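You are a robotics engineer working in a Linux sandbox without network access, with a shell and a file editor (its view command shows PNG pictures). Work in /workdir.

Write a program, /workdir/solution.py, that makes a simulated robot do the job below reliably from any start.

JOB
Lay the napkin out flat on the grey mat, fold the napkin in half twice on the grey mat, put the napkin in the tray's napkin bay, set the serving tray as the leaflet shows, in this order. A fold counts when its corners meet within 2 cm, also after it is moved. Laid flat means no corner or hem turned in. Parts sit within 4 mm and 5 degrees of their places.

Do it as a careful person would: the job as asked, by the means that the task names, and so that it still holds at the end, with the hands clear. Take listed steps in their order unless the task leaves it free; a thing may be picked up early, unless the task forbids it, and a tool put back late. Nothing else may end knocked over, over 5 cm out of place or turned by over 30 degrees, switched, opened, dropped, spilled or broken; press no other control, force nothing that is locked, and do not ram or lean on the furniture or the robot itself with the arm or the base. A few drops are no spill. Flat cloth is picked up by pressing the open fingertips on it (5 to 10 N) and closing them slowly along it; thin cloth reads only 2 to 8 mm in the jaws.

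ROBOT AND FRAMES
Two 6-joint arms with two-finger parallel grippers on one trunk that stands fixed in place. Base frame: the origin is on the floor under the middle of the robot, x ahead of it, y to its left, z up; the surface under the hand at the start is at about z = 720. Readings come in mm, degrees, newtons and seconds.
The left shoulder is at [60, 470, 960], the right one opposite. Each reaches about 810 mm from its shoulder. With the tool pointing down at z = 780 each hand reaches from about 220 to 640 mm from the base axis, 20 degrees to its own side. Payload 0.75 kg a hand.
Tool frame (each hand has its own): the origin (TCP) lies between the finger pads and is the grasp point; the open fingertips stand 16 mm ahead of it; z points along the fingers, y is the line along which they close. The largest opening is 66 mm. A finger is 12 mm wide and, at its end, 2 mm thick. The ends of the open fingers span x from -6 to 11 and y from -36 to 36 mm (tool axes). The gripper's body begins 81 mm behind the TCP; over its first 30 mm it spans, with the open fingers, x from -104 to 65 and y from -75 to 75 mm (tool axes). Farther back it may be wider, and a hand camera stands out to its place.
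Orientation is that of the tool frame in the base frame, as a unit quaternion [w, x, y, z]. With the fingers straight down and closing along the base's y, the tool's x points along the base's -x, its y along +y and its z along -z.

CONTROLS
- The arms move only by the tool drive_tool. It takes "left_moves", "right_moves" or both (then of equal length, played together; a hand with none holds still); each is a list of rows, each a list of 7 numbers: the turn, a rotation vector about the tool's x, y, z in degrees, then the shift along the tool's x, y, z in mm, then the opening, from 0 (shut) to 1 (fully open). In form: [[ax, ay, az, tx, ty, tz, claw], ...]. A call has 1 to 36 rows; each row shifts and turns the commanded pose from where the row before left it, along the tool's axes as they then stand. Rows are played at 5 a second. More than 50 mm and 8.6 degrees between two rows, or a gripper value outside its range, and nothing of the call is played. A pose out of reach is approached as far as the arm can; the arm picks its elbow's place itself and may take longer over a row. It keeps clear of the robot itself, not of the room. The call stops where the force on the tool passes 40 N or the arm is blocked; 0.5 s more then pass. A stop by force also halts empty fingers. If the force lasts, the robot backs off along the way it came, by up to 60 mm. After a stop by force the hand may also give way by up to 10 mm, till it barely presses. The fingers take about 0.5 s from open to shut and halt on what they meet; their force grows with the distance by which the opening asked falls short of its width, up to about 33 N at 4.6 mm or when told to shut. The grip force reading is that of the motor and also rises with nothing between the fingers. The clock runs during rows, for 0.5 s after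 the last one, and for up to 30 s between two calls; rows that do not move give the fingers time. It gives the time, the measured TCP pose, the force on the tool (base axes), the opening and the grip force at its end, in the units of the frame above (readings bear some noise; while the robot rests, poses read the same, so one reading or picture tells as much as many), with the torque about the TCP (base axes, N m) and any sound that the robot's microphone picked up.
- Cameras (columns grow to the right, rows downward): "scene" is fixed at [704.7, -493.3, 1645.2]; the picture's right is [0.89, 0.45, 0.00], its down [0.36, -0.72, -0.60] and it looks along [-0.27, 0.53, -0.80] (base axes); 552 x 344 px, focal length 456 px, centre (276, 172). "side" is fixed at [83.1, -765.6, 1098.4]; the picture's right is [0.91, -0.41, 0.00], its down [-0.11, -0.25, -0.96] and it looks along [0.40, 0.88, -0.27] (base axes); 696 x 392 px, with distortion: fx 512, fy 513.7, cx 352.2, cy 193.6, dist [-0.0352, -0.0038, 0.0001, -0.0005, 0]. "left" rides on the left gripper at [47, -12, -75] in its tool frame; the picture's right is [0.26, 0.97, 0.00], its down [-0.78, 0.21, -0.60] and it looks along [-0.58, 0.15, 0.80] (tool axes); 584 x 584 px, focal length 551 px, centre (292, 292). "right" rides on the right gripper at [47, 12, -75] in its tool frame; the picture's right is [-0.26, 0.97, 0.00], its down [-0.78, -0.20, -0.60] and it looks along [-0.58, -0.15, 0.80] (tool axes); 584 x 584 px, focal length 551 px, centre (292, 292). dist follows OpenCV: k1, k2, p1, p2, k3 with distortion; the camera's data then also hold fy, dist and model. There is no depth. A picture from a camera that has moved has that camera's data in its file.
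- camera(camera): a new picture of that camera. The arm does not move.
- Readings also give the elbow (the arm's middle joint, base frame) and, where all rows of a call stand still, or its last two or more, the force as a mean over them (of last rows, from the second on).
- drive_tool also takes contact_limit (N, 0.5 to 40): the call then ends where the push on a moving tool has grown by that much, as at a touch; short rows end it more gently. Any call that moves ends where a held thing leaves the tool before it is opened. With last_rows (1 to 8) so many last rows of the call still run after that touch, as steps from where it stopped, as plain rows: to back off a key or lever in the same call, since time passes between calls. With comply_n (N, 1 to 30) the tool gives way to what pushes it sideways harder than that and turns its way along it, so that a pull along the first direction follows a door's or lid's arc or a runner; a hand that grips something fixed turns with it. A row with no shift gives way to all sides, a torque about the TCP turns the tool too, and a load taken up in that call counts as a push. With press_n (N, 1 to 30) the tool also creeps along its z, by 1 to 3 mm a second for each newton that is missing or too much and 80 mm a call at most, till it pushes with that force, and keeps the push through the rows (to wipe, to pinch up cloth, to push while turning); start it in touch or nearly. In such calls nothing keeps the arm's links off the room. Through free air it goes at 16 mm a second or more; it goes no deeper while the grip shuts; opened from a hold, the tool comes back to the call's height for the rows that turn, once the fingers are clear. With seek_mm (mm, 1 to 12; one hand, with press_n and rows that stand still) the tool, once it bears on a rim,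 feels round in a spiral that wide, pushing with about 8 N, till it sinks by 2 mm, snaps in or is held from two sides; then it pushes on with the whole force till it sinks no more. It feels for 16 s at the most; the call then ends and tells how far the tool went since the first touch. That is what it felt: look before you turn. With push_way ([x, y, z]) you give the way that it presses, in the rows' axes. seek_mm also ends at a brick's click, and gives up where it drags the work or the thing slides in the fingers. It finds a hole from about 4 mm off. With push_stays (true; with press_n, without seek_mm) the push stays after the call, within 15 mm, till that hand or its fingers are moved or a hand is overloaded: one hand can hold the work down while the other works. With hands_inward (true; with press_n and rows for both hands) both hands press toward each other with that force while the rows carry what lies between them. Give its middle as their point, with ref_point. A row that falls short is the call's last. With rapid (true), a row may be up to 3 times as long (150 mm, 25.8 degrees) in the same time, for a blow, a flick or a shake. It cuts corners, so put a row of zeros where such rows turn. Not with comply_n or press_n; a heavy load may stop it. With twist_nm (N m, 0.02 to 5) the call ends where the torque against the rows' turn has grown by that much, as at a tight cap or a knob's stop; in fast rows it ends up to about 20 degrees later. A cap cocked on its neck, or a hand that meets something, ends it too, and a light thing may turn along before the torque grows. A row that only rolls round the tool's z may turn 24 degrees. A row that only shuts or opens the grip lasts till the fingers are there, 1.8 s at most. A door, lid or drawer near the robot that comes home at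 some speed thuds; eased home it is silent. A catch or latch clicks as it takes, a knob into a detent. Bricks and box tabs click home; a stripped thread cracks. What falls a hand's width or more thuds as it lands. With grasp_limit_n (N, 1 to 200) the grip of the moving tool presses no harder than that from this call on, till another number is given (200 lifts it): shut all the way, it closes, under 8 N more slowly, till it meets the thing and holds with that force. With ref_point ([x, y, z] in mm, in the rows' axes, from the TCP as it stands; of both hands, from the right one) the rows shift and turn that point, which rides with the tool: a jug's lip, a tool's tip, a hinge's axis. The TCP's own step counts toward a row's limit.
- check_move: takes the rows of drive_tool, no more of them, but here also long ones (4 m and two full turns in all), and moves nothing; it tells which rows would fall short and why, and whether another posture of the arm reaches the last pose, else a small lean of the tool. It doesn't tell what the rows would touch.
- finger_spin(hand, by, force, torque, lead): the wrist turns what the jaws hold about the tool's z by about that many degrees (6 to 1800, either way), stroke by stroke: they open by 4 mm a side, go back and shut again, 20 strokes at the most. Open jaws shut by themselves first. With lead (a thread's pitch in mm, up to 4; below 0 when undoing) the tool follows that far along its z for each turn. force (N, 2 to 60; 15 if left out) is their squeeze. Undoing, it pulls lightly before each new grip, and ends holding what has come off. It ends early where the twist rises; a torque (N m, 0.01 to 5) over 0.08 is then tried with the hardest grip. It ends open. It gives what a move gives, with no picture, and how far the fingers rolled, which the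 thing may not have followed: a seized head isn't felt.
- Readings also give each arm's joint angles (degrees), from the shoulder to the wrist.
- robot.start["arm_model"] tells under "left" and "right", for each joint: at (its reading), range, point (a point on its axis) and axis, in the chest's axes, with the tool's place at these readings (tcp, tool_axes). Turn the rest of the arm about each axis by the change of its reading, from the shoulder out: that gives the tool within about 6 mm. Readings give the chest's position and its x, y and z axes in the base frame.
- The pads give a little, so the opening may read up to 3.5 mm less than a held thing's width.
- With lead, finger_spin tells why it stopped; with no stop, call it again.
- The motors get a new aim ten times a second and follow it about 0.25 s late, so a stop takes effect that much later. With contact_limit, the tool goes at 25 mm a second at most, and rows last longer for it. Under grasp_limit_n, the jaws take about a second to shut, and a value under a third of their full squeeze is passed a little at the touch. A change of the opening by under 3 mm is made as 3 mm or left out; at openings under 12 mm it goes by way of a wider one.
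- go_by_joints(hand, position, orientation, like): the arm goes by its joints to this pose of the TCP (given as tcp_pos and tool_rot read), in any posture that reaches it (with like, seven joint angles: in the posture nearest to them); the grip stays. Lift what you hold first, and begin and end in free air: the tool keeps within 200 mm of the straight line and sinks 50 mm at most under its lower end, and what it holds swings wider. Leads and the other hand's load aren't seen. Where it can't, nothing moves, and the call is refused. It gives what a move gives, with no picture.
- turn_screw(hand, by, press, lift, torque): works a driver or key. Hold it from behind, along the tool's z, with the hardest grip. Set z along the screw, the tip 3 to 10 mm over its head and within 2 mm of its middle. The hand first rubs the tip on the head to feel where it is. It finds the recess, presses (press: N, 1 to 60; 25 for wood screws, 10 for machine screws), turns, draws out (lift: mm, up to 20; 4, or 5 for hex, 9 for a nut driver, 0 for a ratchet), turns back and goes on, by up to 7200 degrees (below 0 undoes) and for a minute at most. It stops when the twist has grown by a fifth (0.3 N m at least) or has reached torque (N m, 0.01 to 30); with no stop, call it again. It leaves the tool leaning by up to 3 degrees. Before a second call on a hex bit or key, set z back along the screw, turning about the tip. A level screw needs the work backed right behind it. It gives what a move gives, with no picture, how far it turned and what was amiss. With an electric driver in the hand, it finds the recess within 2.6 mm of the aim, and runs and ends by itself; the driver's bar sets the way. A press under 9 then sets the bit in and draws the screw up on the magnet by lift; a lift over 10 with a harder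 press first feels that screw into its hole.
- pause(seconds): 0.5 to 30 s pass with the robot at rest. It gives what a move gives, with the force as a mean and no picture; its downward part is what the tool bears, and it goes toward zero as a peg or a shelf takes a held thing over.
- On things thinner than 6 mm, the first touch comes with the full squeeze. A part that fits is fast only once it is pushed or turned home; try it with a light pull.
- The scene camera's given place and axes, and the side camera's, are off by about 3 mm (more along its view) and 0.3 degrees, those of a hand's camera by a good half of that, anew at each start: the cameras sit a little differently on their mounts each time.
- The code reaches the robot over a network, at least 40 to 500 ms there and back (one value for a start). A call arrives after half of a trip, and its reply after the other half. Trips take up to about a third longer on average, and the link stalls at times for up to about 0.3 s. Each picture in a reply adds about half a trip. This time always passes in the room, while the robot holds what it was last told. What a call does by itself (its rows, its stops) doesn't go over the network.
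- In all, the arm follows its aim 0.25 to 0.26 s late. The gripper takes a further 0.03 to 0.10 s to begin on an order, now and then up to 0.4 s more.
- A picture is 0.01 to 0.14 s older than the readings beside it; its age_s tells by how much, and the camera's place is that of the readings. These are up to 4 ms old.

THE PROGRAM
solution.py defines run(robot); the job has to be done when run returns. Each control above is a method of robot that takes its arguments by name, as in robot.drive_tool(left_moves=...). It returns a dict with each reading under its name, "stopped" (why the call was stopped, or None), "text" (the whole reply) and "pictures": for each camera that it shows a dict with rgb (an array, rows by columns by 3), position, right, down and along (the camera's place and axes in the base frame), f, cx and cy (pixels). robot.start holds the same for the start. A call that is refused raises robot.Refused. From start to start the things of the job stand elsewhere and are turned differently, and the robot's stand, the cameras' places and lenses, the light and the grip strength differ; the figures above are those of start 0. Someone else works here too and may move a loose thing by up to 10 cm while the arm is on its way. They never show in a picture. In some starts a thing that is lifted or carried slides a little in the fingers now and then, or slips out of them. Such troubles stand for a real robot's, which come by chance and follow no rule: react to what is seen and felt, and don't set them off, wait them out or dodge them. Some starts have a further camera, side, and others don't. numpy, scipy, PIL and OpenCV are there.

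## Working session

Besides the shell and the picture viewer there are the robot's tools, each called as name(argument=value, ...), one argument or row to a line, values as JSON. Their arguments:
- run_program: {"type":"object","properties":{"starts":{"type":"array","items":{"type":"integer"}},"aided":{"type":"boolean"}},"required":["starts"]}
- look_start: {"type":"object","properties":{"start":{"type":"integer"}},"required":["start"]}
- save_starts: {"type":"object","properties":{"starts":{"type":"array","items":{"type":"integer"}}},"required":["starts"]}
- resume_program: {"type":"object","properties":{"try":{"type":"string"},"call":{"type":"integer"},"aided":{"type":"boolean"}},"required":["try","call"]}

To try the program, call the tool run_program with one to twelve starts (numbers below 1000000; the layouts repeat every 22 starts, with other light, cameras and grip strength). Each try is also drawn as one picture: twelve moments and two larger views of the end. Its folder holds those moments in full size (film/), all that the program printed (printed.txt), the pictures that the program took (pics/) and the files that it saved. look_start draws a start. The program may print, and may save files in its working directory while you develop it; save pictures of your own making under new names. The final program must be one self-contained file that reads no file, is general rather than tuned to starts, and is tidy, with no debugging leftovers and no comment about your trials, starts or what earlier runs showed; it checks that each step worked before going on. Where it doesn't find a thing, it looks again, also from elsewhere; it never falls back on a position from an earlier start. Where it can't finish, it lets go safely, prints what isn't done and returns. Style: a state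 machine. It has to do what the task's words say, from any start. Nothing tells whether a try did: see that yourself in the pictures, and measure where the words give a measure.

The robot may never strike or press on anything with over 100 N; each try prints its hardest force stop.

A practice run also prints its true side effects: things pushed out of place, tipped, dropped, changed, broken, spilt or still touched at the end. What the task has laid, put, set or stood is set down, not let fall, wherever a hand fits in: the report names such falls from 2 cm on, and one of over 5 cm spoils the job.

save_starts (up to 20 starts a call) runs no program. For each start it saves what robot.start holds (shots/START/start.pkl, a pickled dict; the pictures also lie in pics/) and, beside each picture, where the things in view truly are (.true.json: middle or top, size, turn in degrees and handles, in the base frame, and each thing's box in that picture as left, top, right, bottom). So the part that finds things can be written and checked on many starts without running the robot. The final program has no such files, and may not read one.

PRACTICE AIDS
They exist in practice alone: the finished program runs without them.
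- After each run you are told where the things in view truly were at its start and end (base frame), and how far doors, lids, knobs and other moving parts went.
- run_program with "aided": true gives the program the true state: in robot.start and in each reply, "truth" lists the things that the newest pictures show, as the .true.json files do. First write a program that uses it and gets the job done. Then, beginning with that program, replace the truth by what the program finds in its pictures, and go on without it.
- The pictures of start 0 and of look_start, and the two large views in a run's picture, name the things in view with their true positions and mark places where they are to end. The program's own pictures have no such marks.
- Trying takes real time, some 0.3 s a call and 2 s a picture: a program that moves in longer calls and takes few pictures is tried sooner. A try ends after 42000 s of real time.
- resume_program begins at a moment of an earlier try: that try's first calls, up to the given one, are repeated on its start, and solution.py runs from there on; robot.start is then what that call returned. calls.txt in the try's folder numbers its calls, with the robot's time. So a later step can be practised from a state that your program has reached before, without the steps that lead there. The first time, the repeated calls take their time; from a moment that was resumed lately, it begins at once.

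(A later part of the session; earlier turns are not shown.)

View /workdir/view/m.png

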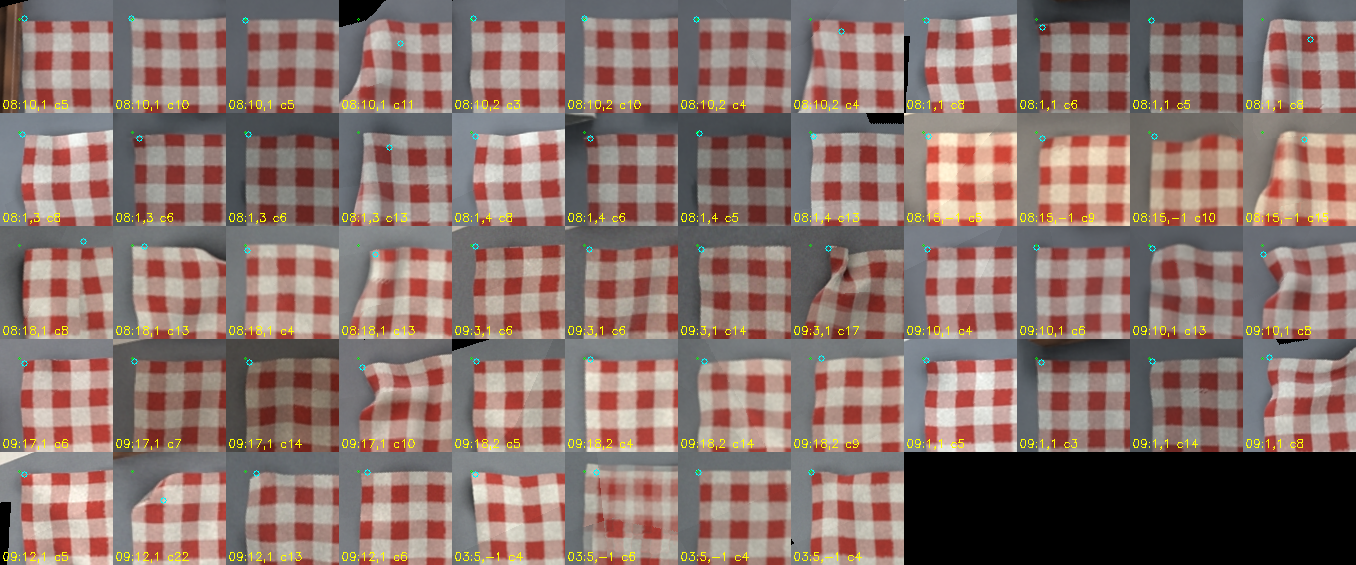

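```bash
cd /workdir && cat src/a_core.py
```

```text
"""Lay out and fold a napkin, put it in the tray's bay and set the condiment tray.

Lengths are in mm and angles in degrees; places are in the robot's base frame.
"""
import warnings

import cv2
import numpy as np
from scipy import ndimage
from scipy.optimize import least_squares
from scipy.spatial.transform import Rotation

TABLE = 720.0
UP = np.array([0.0, 0.0, 1.0])


class Trouble(Exception):
    """A step did not work out."""


# ---------------------------------------------------------------- geometry

def turn(*vector):
    return Rotation.from_rotvec(np.ravel(vector), degrees=True).as_matrix()


def turn_vector(matrix):
    return Rotation.from_matrix(matrix).as_rotvec(degrees=True)


def turn_between(a, b):
    axis = np.cross(a, b)
    return turn(unit(axis) * np.degrees(np.arctan2(norm(axis), np.dot(a, b))))


def norm(v):
    return np.linalg.norm(v, axis=-1)


def unit(v):
    v = np.asarray(v, float)
    return v / np.maximum(norm(v), 1e-9)[..., None]


def heading(angle):
    return np.array([np.cos(np.radians(angle)), np.sin(np.radians(angle)), 0.0])


def bearing(v):
    return np.degrees(np.arctan2(v[1], v[0]))


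def wrap(angle, period=360.0):
    return (angle + period / 2) % period - period / 2


def at(p, z):
    return np.array([p[0], p[1], z], float)


def ease(t):
    return t * t * (3 - 2 * t)


# -------------------------------------------------------------------- arms

JAW = 66.0          # widest opening
TIP = 16.0          # the fingertips stand this far ahead of the TCP
ROLL = 168.0        # the wrist rolls this far either way
FINGERS_DOWN = np.diag([-1.0, 1.0, -1.0])
CAMERA_PLACE, CAMERA_SIGHT = np.array([47.0, -12.0, -75.0]), np.array([-0.58, 0.15, 0.80])


def facing(yaw, lean=0.0, side=0.0):
    """Tool axes with the fingers down and closing across yaw, then leaning toward it and to its left."""
    return turn(0, 0, yaw) @ turn(side, -lean, 0) @ FINGERS_DOWN


class Arm:
    """Kinematics of one arm, with the offsets between its motors and its links."""

    LINKS = np.array([[0, 0, 0], [60, 0, 300], [0, 0, 300], [0, 0, 0], [0, 0, 0], [0, 0, 200]], float)
    MOVING = [0, 1, 3, 4, 5, 6]
    GIVE = np.array([0, 1.75, 2.1, 0, 0, 0]) * 1e-4     # degrees for each N mm
    BENCH = np.array([208.0, 615.0, 836.0])     # a corner of the bench that the arms stand on
    HAND = np.array([[0, 0, 16, 26], [0, 0, -40, 26], [-30, 0, -96, 44], [0, 0, -96, 38], [0, 0, -150, 14],
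                     [0, 0, -200, 10], [0, 60, -96, 24], [0, -60, -96, 24]], float)  # balls round the hand: place in tool axes, radius

    def __init__(self, name, start):
        model = start["arm_model"][name]
        self.name, self.side = name, 1 if name == "left" else -1
        self.shoulder = np.array(model["point"][1]) + start["chest position"]
        s = model["axis"][0][2]
        self.axes = np.array([[0, 0, s], [0, 1, 0], [0, 1, 0], [0, 0, s], [0, 1, 0], [0, 0, s]], float)
        self.limits = np.array(model["range"])[self.MOVING]
        self.offsets = np.zeros(6)
        self.mount = np.zeros(6)
        self.lag = np.zeros(6)
        self.read(start)
        self.command = self.read_pose
        self.opening = min(self.width, JAW)

    def read(self, reply):
        w, x, y, z = reply[self.name + "_tool_rot"]
        self.read_pose = (np.array(reply[self.name + "_tcp_pos"]), Rotation.from_quat([x, y, z, w]).as_matrix())
        self.joints = np.array(reply[self.name + "_joint angles"])[self.MOVING]
        self.width = reply[self.name + "_grip_width"]
        self.force = np.array(reply.get(self.name + "_mean force", reply[self.name + "_force"]))

    def chain(self, q):
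        """The tool's pose, and each joint's axis and place."""
        p, R, axes, places = self.shoulder, np.eye(3), [], []
        for axis, link, angle in zip(self.axes, self.LINKS, q):
            axes.append(R @ axis)
            places.append(p)
            R = R @ turn(axis * angle)
            p = p + R @ link
        return p, R, np.array(axes), np.array(places)

    def solve(self, p, R, near=np.zeros(6)):
        """Joint angles for a pose, elbow up and forearm rolled as in near; None if it is too far or too near."""
        wrist = p - R @ self.LINKS[5] - self.shoulder
        upper, fore, far = norm(self.LINKS[1]), norm(self.LINKS[2]), norm(wrist)
        if not 60 < far < upper + fore - 2:
            return None
        crank = np.degrees(np.arctan2(self.LINKS[1, 0], self.LINKS[1, 2]))
        lean = np.degrees(np.arctan2(norm(wrist[:2]), wrist[2])
                          - np.arccos((upper ** 2 + far ** 2 - fore ** 2) / (2 * upper * far)))
        bend = np.degrees(np.arccos((far ** 2 - upper ** 2 - fore ** 2) / (2 * upper * fore)))
        rest = (turn(0, 0, bearing(wrist)) @ turn(0, lean + bend, 0)).T @ R
        s = self.axes[0, 2]
        roll = s * near[3] + wrap(bearing(rest[:, 2]) - s * near[3], 180)
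        rest = turn(0, 0, -roll) @ rest
        pitch = np.degrees(np.arctan2(rest[0, 2], rest[2, 2]))
        spin = bearing((turn(0, -pitch, 0) @ rest)[:, 0])
        return np.array([s * bearing(wrist), lean - crank, bend + crank, s * roll, pitch, s * spin])

    def reaches(self, p, R, spare=1.0):
        q, margin = self.solve(p, R), spare * np.array([2, 2, 2, 5, 5, 5])
        if q is None or not 23 + margin[2] < q[2] < 155 - margin[2]:
            return False
        hand = p + self.HAND[:, :3] @ R.T
        if np.any(norm(np.maximum(np.abs(hand) - self.BENCH, 0)) < self.HAND[:, 3] + 4 * spare):
            return False
        q = q - self.offsets
        return bool(np.all(q > self.limits[:, 0] + margin) and np.all(q < self.limits[:, 1] - margin))

    def line(self, first, p, R):
        """Joint angles that take the TCP straight from a posture to a pose, without swinging the wrist over."""
        last = self.solve(p, R)
        if last is None:
            raise Trouble(f"the {self.name} hand cannot reach {np.round(p)}")
        ends = np.array([[*place, *self.stance(place, axes)] for place, axes in (self.chain(first)[:2], (p, R))])
        keys = np.linspace(*ends, 13)
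        try:
            q = [first]
            for key in keys[1:-1]:
                q.append(self.solve(key[:3], self.nearest_attitude(key[:3], *key[3:], spare=0.0), q[-1]))
            q = np.array(q + [self.solve(p, R, q[-1])])
            steps = np.abs(np.diff(q[:, 3:], axis=0))
            if (steps.max() < 40 and np.abs(q[:, 3]).max() < 140 and np.abs(q[:, 5]).max() < 174
                    and steps[np.abs(q[1:, 4]) < 8, 0].sum() < 6):
                return q
        except Trouble:
            pass
        if abs(last[4]) < 3:
            last[3], last[5] = first[3], np.clip(last[3] + last[5] - first[3], -ROLL, ROLL)
        q = np.linspace(first, last, 13)
        share = np.concatenate([[0], np.cumsum(np.clip(np.abs(q[1:, 4] + q[:-1, 4]) / 2 - 6, 0.01, 15))])
        rolled = first[3] + (last[3] - first[3]) * share / share[-1]
        q[:, 3], q[:, 5] = rolled, np.clip(q[:, 5] + q[:, 3] - rolled, -174, 174)
        for joints, key in zip(q[1:-1], keys[1:-1]):
            for _ in range(4):
                here, _, axes, places = self.chain(joints)
                step = np.linalg.lstsq(np.cross(axes[:3], here - places[:3]).T, key[:3] - here, rcond=0.05)[0]
                joints[:3] = np.clip(joints[:3] + np.clip(np.degrees(step), -15, 15), [-170, -100, 25], [170, 68, 153])
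        return q

    def yielding(self, q, newtons):
        """How far beyond a posture the soft joints must be sent to press down that hard in it."""
        p, _, axes, places = self.chain(q)
        return (np.cross(p - places, -UP) * axes).sum(1) * self.GIVE * newtons

    def error(self, q, offsets=None):
        """The shift and turn that take a read pose to the true one."""
        p, R = self.chain(q)[:2]
        true_p, true_R = self.chain(q + (self.offsets if offsets is None else offsets))[:2]
        change = true_R @ R.T
        return true_p - change @ p, change

    @property
    def pose(self):
        shift, change = self.error(self.joints)
        return shift + change @ self.read_pose[0], change @ self.read_pose[1]

    @property
    def place(self):
        return self.pose[0]

    @property
    def tips(self):
        p, R = self.pose
        return p + R[:, 2] * TIP

    @property
    def holds(self):
        return self.opening == 0 and self.width > 0.25

    def azimuth(self, p):
        return bearing(np.asarray(p[:2]) - self.shoulder[:2])

    def attitude(self, p, lean=0.0, roll=0.0, side=0.0):
        """Fingers down, rolled about themselves, then leaning away from the shoulder and to its left."""
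        return facing(self.azimuth(p), lean, side) @ turn(0, 0, -roll)

    def stance(self, p, R):
        """The lean, roll and side that attitude() takes for this pose."""
        local = turn(0, 0, -self.azimuth(p)) @ R
        swing = turn_between(-UP, local[:, 2])
        side, back, _ = turn_vector(swing)
        return -back, bearing((swing.T @ local @ FINGERS_DOWN)[:, 0]), side

    def nearest_attitude(self, p, lean, roll, side=0.0, spare=1.0):
        """The attitude, with its lean changed as little as the arm's reach demands."""
        for change in sorted(range(-70, 71), key=abs):
            R = self.attitude(p, lean + change, roll, side)
            if self.reaches(p, R, spare):
                return R
        raise Trouble(f"the {self.name} hand cannot reach {np.round(p)}")

    def aim(self, p, lean=0.0, yaw=None, opening=None):
        """A stop for Body.go(); with the fingers down the camera looks toward yaw and they close across it."""
        return self.rolled(p, lean, 0.0 if yaw is None else np.clip(wrap(yaw - self.azimuth(p)), -ROLL, ROLL), opening)

    def rolled(self, p, lean, roll, opening=None):
        p = np.asarray(p, float)
        return p, self.nearest_attitude(p, lean, roll), opening

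    def handy(self, p, yaw):
        """Of yaw and its opposite, the one that rolls the wrist less."""
        return self.azimuth(p) + wrap(yaw - self.azimuth(p), 180)

    def poised(self, spot, R, opening=None):
        """A stop with the fingertips on a spot, leaning away from R as little as the reach demands."""
        out = np.cross(heading(self.azimuth(spot)), UP)
        for lean in sorted(range(-30, 61, 2), key=abs):
            axes = turn(out * lean) @ R
            if self.reaches(spot - axes[:, 2] * TIP, axes, 1.5):
                return spot - axes[:, 2] * TIP, axes, opening
        raise Trouble(f"the {self.name} hand cannot reach {np.round(spot)}")

    def standing(self, spot, yaw, lean=0.0):
        """Tool axes with both fingertips on a spot, closing across yaw and leaning as near to lean as may be."""
        for change in sorted(range(-44, 45, 2), key=abs):
            R = facing(yaw, lean + change)
            if all(self.reaches(spot - R[:, 2] * TIP + rise * UP, R, spare) for rise, spare in ((-24, 0), (0, 1.5), (50, 1.5))):
                return R
        raise Trouble(f"the {self.name} hand cannot stand at {np.round(spot)}")

    def pointing(self, p, yaw, lean, opening=None):
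        """A stop with the fingers as near to that yaw and lean as the reach allows."""
        ways = [(way, change) for way in np.linspace(yaw, self.azimuth(p), 6) for change in range(-30, 22, 3)]
        for way, change in sorted(ways, key=lambda option: abs(option[0] - yaw) + abs(option[1])):
            if self.reaches(p, facing(way, lean + change)):
                return p, facing(way, lean + change), opening
        raise Trouble(f"the {self.name} hand cannot reach {np.round(p)}")

    def within_reach(self, x, radius):
        """The spot on the table at that x and that far from the shoulder, toward the other arm."""
        across = np.sqrt(radius ** 2 - (x - self.shoulder[0]) ** 2)
        return np.array([x, self.shoulder[1] - self.side * across, TABLE])

    def overlooking(self, spot, height):
        """A stop from which the camera looks down at a spot, as steeply as the arm allows."""
        out = heading(self.azimuth(spot))
        ways = [(slant, share) for slant in range(0, 66, 3) for share in (1.0, 0.88, 0.76)]
        for slant, share in sorted(ways, key=lambda way: way[0] - 200 * way[1]):
            stop = self.sighting(spot + height * share * (turn(np.cross(out, UP) * slant) @ UP), spot, bearing(out))
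            if stop:
                return stop
        raise Trouble(f"the {self.name} camera cannot look at {np.round(spot)}")

    def sighting(self, eye, target, yaw=None):
        """A stop that puts the hand's camera at eye, looking at target; None if it is out of reach."""
        mirror = np.array([1, self.side, 1])
        way = unit(np.asarray(target, float) - eye)
        yaw = bearing(way) if yaw is None else yaw
        tilt = np.degrees(np.arctan2(way @ heading(yaw), -way[2]))
        R = facing(yaw, tilt - 36)
        R = turn_between(R @ (CAMERA_SIGHT * mirror), way) @ R
        p = eye - R @ (CAMERA_PLACE * mirror)
        return (p, R, JAW) if self.reaches(p, R) else None


# ---------------------------------------------------------------- pictures

FINGER_SHAPES = ([[0, 118], [135, 105], [132, 195], [0, 435]],
                 [[445, 245], [472, 192], [584, 255], [584, 584], [505, 584]])


class View:
    """A picture with its camera; a hand camera's place follows the arm's calibration."""

    def __init__(self, name, picture, arm=None):
        self.name, self.arm, self.rgb = name, arm, np.asarray(picture["rgb"])
        self.focal = np.array([picture["f"], picture.get("fy", picture["f"])])
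        self.centre = np.array([picture["cx"], picture["cy"]])
        self.bulge = np.array(picture.get("dist", [0.0, 0.0]))[:2]
        u, _, v = np.linalg.svd(np.array([picture["right"], picture["down"], picture["along"]]).T)
        self.given = (np.array(picture["position"], float), u @ v)
        self.joints = arm.joints if arm else None
        self.width = arm.width if arm else None
        self.locate()

    def located(self, offsets, mount):
        p, R = self.given
        shift, change = self.arm.error(self.joints, offsets)
        return shift + change @ (p + R @ mount[3:]), change @ R @ turn(mount[:3])

    def locate(self):
        self.eye, self.axes = self.located(self.arm.offsets, self.arm.mount) if self.arm else self.given

    def project(self, points):
        """Pixel indices of points; those behind the camera land far outside."""
        c = (np.asarray(points, float) - self.eye) @ self.axes
        x = np.where(c[..., 2:] > 1, c[..., :2] / np.maximum(c[..., 2:], 1), 50.0)
        r2 = np.minimum((x ** 2).sum(-1, keepdims=True), 1.5)
        return x * (1 + self.bulge[0] * r2 + self.bulge[1] * r2 ** 2) * self.focal + self.centre - 0.5

    def own_rays(self, pixels):
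        x = seen = (np.asarray(pixels, float) + 0.5 - self.centre) / self.focal
        for _ in range(4):
            r2 = (x ** 2).sum(-1, keepdims=True)
            x = seen / (1 + self.bulge[0] * r2 + self.bulge[1] * r2 ** 2)
        return unit(np.concatenate([x, np.ones_like(x[..., :1])], -1))

    def on_level(self, pixels, z):
        rays = self.own_rays(pixels) @ self.axes.T
        return self.eye + rays * ((z - self.eye[2]) / np.minimum(rays[..., 2:], -1e-3))

    def shows(self, image, points):
        """What an image of this view holds at a grid of points; NaN where they are not seen."""
        image = image.astype(np.float32)
        image[self.free() == 0] = np.nan
        return cv2.remap(image, self.project(points).astype(np.float32), None, cv2.INTER_LINEAR,
                         borderValue=(np.nan,) * 3)

    def free(self):
        """The part of the picture that the open fingers leave free."""
        mask = np.ones(self.rgb.shape[:2], np.uint8)
        if self.arm:
            for shape in FINGER_SHAPES:
                cv2.fillPoly(mask, [np.array(shape)], 0)
            mask = cv2.erode(mask if self.name == "left" else mask[:, ::-1].copy(), np.ones((11, 11), np.uint8))
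        return mask


# ------------------------------------------------------------------ motion

class Body:
    """Both arms and the cameras, moved in true poses."""

    ROW_MM, ROW_DEGREES, ROWS = 46.0, 7.9, 36

    def __init__(self, robot):
        self.robot = robot
        self.left, self.right = Arm("left", robot.start), Arm("right", robot.start)
        self.arms = (self.left, self.right)

    def other(self, arm):
        return self.right if arm is self.left else self.left

    def take(self, reply):
        for arm in self.arms:
            arm.read(reply)
        return reply

    def view(self, camera):
        arm = camera if isinstance(camera, Arm) else None
        name = arm.name if arm else camera
        return View(name, self.robot.camera(camera=name)["pictures"][name], arm)

    def wait(self, seconds):
        self.take(self.robot.pause(seconds=seconds))

    def drive(self, aims, **options):
        """Play rows through the aims, {arm: [(place, axes, opening), ...]} as the motors read them.

        Returns why they were cut short, or None.
        """
        count = len(next(iter(aims.values())))
        for first in range(0, count, self.ROWS):
            moves = {}
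            for arm, poses in aims.items():
                rows = moves[arm.name + "_moves"] = []
                for p, R, opening in poses[first:first + self.ROWS]:
                    last_p, last_R = arm.command
                    row = [*turn_vector(last_R.T @ R), *(last_R.T @ (p - last_p)), np.clip(opening / JAW, 0, 1)]
                    rows.append([float(v) for v in row])
                    arm.command, arm.opening = (p, R), opening
            reply = self.take(self.robot.drive_tool(**moves, **options))
            stopped = reply["stopped"] or next((key for key in reply if "out of reach" in key), None)
            if stopped or "press_n" in options:
                for arm in aims:
                    arm.command = arm.read_pose
            if stopped:
                return stopped
        return None

    def follow(self, curves, speed=200.0, **options):
        """Move along curves, {arm: t -> (joint angles, opening)} with t from 0 to 1, at up to speed mm/s."""
        gaps = {}
        for arm, curve in curves.items():
            p, R = arm.chain(curve(0)[0] - arm.offsets)[:2]
            gaps[arm] = arm.command[0] - p, turn_vector(arm.command[1] @ R.T)

        def aims_at(arm, times):
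            for t in times:
                q, opening = curves[arm](t)
                p, R = arm.chain(q - arm.offsets)[:2]
                left = max(0.0, 1 - 4 * t)
                yield p + gaps[arm][0] * left, turn(gaps[arm][1] * left) @ R, opening

        fine = np.linspace(0, 1, 61)
        effort = np.zeros(len(fine) - 1)
        for arm, curve in curves.items():
            poses = list(aims_at(arm, fine))
            effort = np.maximum(effort, np.abs(np.diff([curve(t)[0] for t in fine], axis=0)).max(1) / 14)
            effort = np.maximum(effort, [max(norm(b[0] - a[0]) / min(speed / 5, self.ROW_MM),
                                             norm(turn_vector(a[1].T @ b[1])) / self.ROW_DEGREES)
                                         for a, b in zip(poses, poses[1:])])
        done = np.concatenate([[0], np.cumsum(effort + 1e-6)])
        ramp = 2 if done[-1] > 2 else 0
        for count in range(int(np.ceil(done[-1])) + ramp, 400):
            steps = np.minimum(np.minimum(np.arange(count) + 1, count - np.arange(count)), ramp + 1)
            times = np.interp(np.cumsum(steps) / steps.sum() * done[-1], done, fine)
            aims = {arm: list(aims_at(arm, times)) for arm in curves}
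            if all(norm(b[0] - a[0]) < 49.5 and norm(turn_vector(a[1].T @ b[1])) < 8.5
                   for arm, poses in aims.items() for a, b in zip([arm.command] + poses, poses)):
                return self.drive(aims, **options)
        raise Trouble("no smooth way was found for the arm")

    def route(self, arm, *stops):
        """A curve from here through stops (place, axes, opening); None keeps a value."""
        joints, openings = [arm.joints + arm.offsets], [arm.opening]
        for p, R, opening in stops:
            if R is None:
                R = arm.nearest_attitude(p, *arm.stance(*arm.chain(joints[-1])[:2]))
            joints += list(arm.line(joints[-1], p, R)[1:])
            openings.append(openings[-1] if opening is None else opening)
        table = np.column_stack([joints, np.interp(np.linspace(0, 1, len(joints)), np.linspace(0, 1, len(openings)), openings)])

        def curve(t):
            row = np.array([np.interp(t, np.linspace(0, 1, len(table)), column) for column in table.T])
            return row[:6], row[6]
        return curve

    def move(self, stops, **options):
        """Take arms through their stops, {arm: [stop, ...]}; a way that falls short is taken up again."""
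        for _ in range(3):
            stopped = self.follow({arm: self.route(arm, *way) for arm, way in stops.items()}, **options)
            if not stopped:
                return
            if "out of reach" not in stopped:
                raise Trouble(stopped)
            stops = {arm: way[-1:] for arm, way in stops.items()}
        raise Trouble("an arm did not get where it was sent")

    def go(self, arm, *stops, **options):
        self.move({arm: stops}, **options)

    def go_both(self, left_stops, right_stops, **options):
        self.move({self.left: left_stops, self.right: right_stops}, **options)

    def grip(self, arm, opening, rows=1, **options):
        return self.drive({arm: [(*arm.command, w) for w in np.linspace(arm.opening, opening, rows + 1)[1:]]},
                          **options)

    def shift(self, arm, by, rows=1, **options):
        """Move the command by a true shift, leaving the joints' lag as it is."""
        p, R = arm.command
        by = arm.error(arm.joints)[1].T @ np.asarray(by, float)
        return self.drive({arm: [(p + by * (k + 1) / rows, R, arm.opening) for k in range(rows)]}, **options)

    def settle(self, arm, p, R=None, within=1.5, tries=3):
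        """Work off what the soft joints lag behind a pose."""
        for _ in range(tries):
            here, axes = arm.pose
            twist = np.zeros(3) if R is None else turn_vector(R @ axes.T)
            if norm(p - here) < within and norm(twist) < within / 2:
                break
            step = (p - here) * min(1.0, 20 / max(norm(p - here), 1e-6))
            if self.drive({arm: [(arm.command[0] + step, turn(np.clip(twist, -3, 3)) @ arm.command[1], arm.opening)]}):
                break

    def bear(self, arm, poses, newtons):
        """Press the fingertips down through poses (place of the tips, axes, opening)."""
        aims = []
        for tips, R, opening in poses:
            q = arm.solve(tips - R[:, 2] * TIP, R, arm.joints)
            aims.append((*arm.chain(q + arm.yielding(q, newtons) + arm.lag - arm.offsets)[:2], opening))
        return self.drive({arm: aims})

    def touch(self, arm, spot, R, opening, within=2.0):
        """Set the fingertips down on a spot; returns the spot at the height at which they met it."""
        over, miss = spot - R[:, 2] * TIP, np.zeros(3)
        self.go(arm, (over + 50 * UP, R, opening), (over + 20 * UP, R, opening), speed=160)
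        for tries_left in (2, 1, 0):
            for height in (14, 7):
                self.settle(arm, over + height * UP - miss, R, within=1.0, tries=1)
            if arm.tips[2] > spot[2] + 11:
                self.settle(arm, over + 7 * UP - miss, R, within=1.0, tries=1)
            arm.lag = arm.solve(*arm.command, arm.joints) - arm.solve(*arm.read_pose, arm.joints)
            self.bear(arm, [(spot - miss + UP * z, R, opening) for z in (3, 0, 0)], 2)
            for _ in range(4):
                height = arm.tips[2]
                self.bear(arm, [(at(spot - miss, height), R, opening)], 4)
                if height - arm.tips[2] < 1.2:
                    break
            off = at(arm.tips - spot, 0)
            if not tries_left or abs(off @ R[:, 1]) < within and norm(off) < 2.5 * within:
                return at(spot - miss, arm.tips[2])
            miss = miss + 0.6 * off
            self.go(arm, (over + 30 * UP, R, opening))

    def pinch(self, arm, spot, R, opening, newtons=5.0, within=2.0, drift=0.0):
        """Gather flat cloth between the fingertips, whose middle moves by drift as they close."""
        spot = self.touch(arm, spot, R, opening, within)
        widths = [opening, *np.linspace(opening, 0, 2 + int(opening / 5))]
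        for _ in range(3):
            if not self.bear(arm, [(spot + drift * (1 - width / opening), R, width) for width in widths], newtons):
                break
            widths = np.linspace(arm.width, 0, 2 + int(arm.width / 5))
        log('   pinch', spot, 'tips', arm.tips - spot, 'w', arm.width, 'F', arm.force)  #D
        if not arm.holds:
            self.let_go(arm)
            raise Trouble("the fingers gathered no cloth")

    def slide(self, arm, spot, goal, yaw):
        """Press the open fingertips on cloth and take it along to the goal."""
        first, last = arm.standing(spot, yaw), arm.standing(goal, yaw)
        way, twist = at(goal - spot, 0), turn_vector(last @ first.T)
        spot = self.touch(arm, spot, first, 40, within=6)
        shares = ease(np.linspace(0, 1, 4 + int(max(norm(way) / 18, norm(twist) / 3.5))))
        self.bear(arm, [(spot + way * t, turn(twist * t) @ first, 40) for t in shares], 6)
        self.go(arm, (arm.place + 60 * UP, None, None))

    def smooth_out(self, arm, way):
        """Set pinched cloth down that way on, and stroke it flat with the opening fingers."""
        tips, R = arm.tips, arm.pose[1]
        spot, arm.lag = at(tips + way, TABLE), np.zeros(6)
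        self.go(arm, (spot - way * 0.4 + 12 * UP - R[:, 2] * TIP, R, None), speed=80)
        self.bear(arm, [(spot, R, 0)], 1)
        self.bear(arm, [(spot, R, opening) for opening in (0, 14, 28, 42)], 3)
        self.go(arm, (arm.place + 90 * UP, None, None))

    def let_go(self, arm, back=(0, 0, 0)):
        """Open a little, so that the fingers take no cloth along, and rise."""
        self.grip(arm, 24, 2)
        self.go(arm, (arm.place + back + 20 * UP, None, None), (arm.place + back + 90 * UP, None, JAW), speed=140)
```

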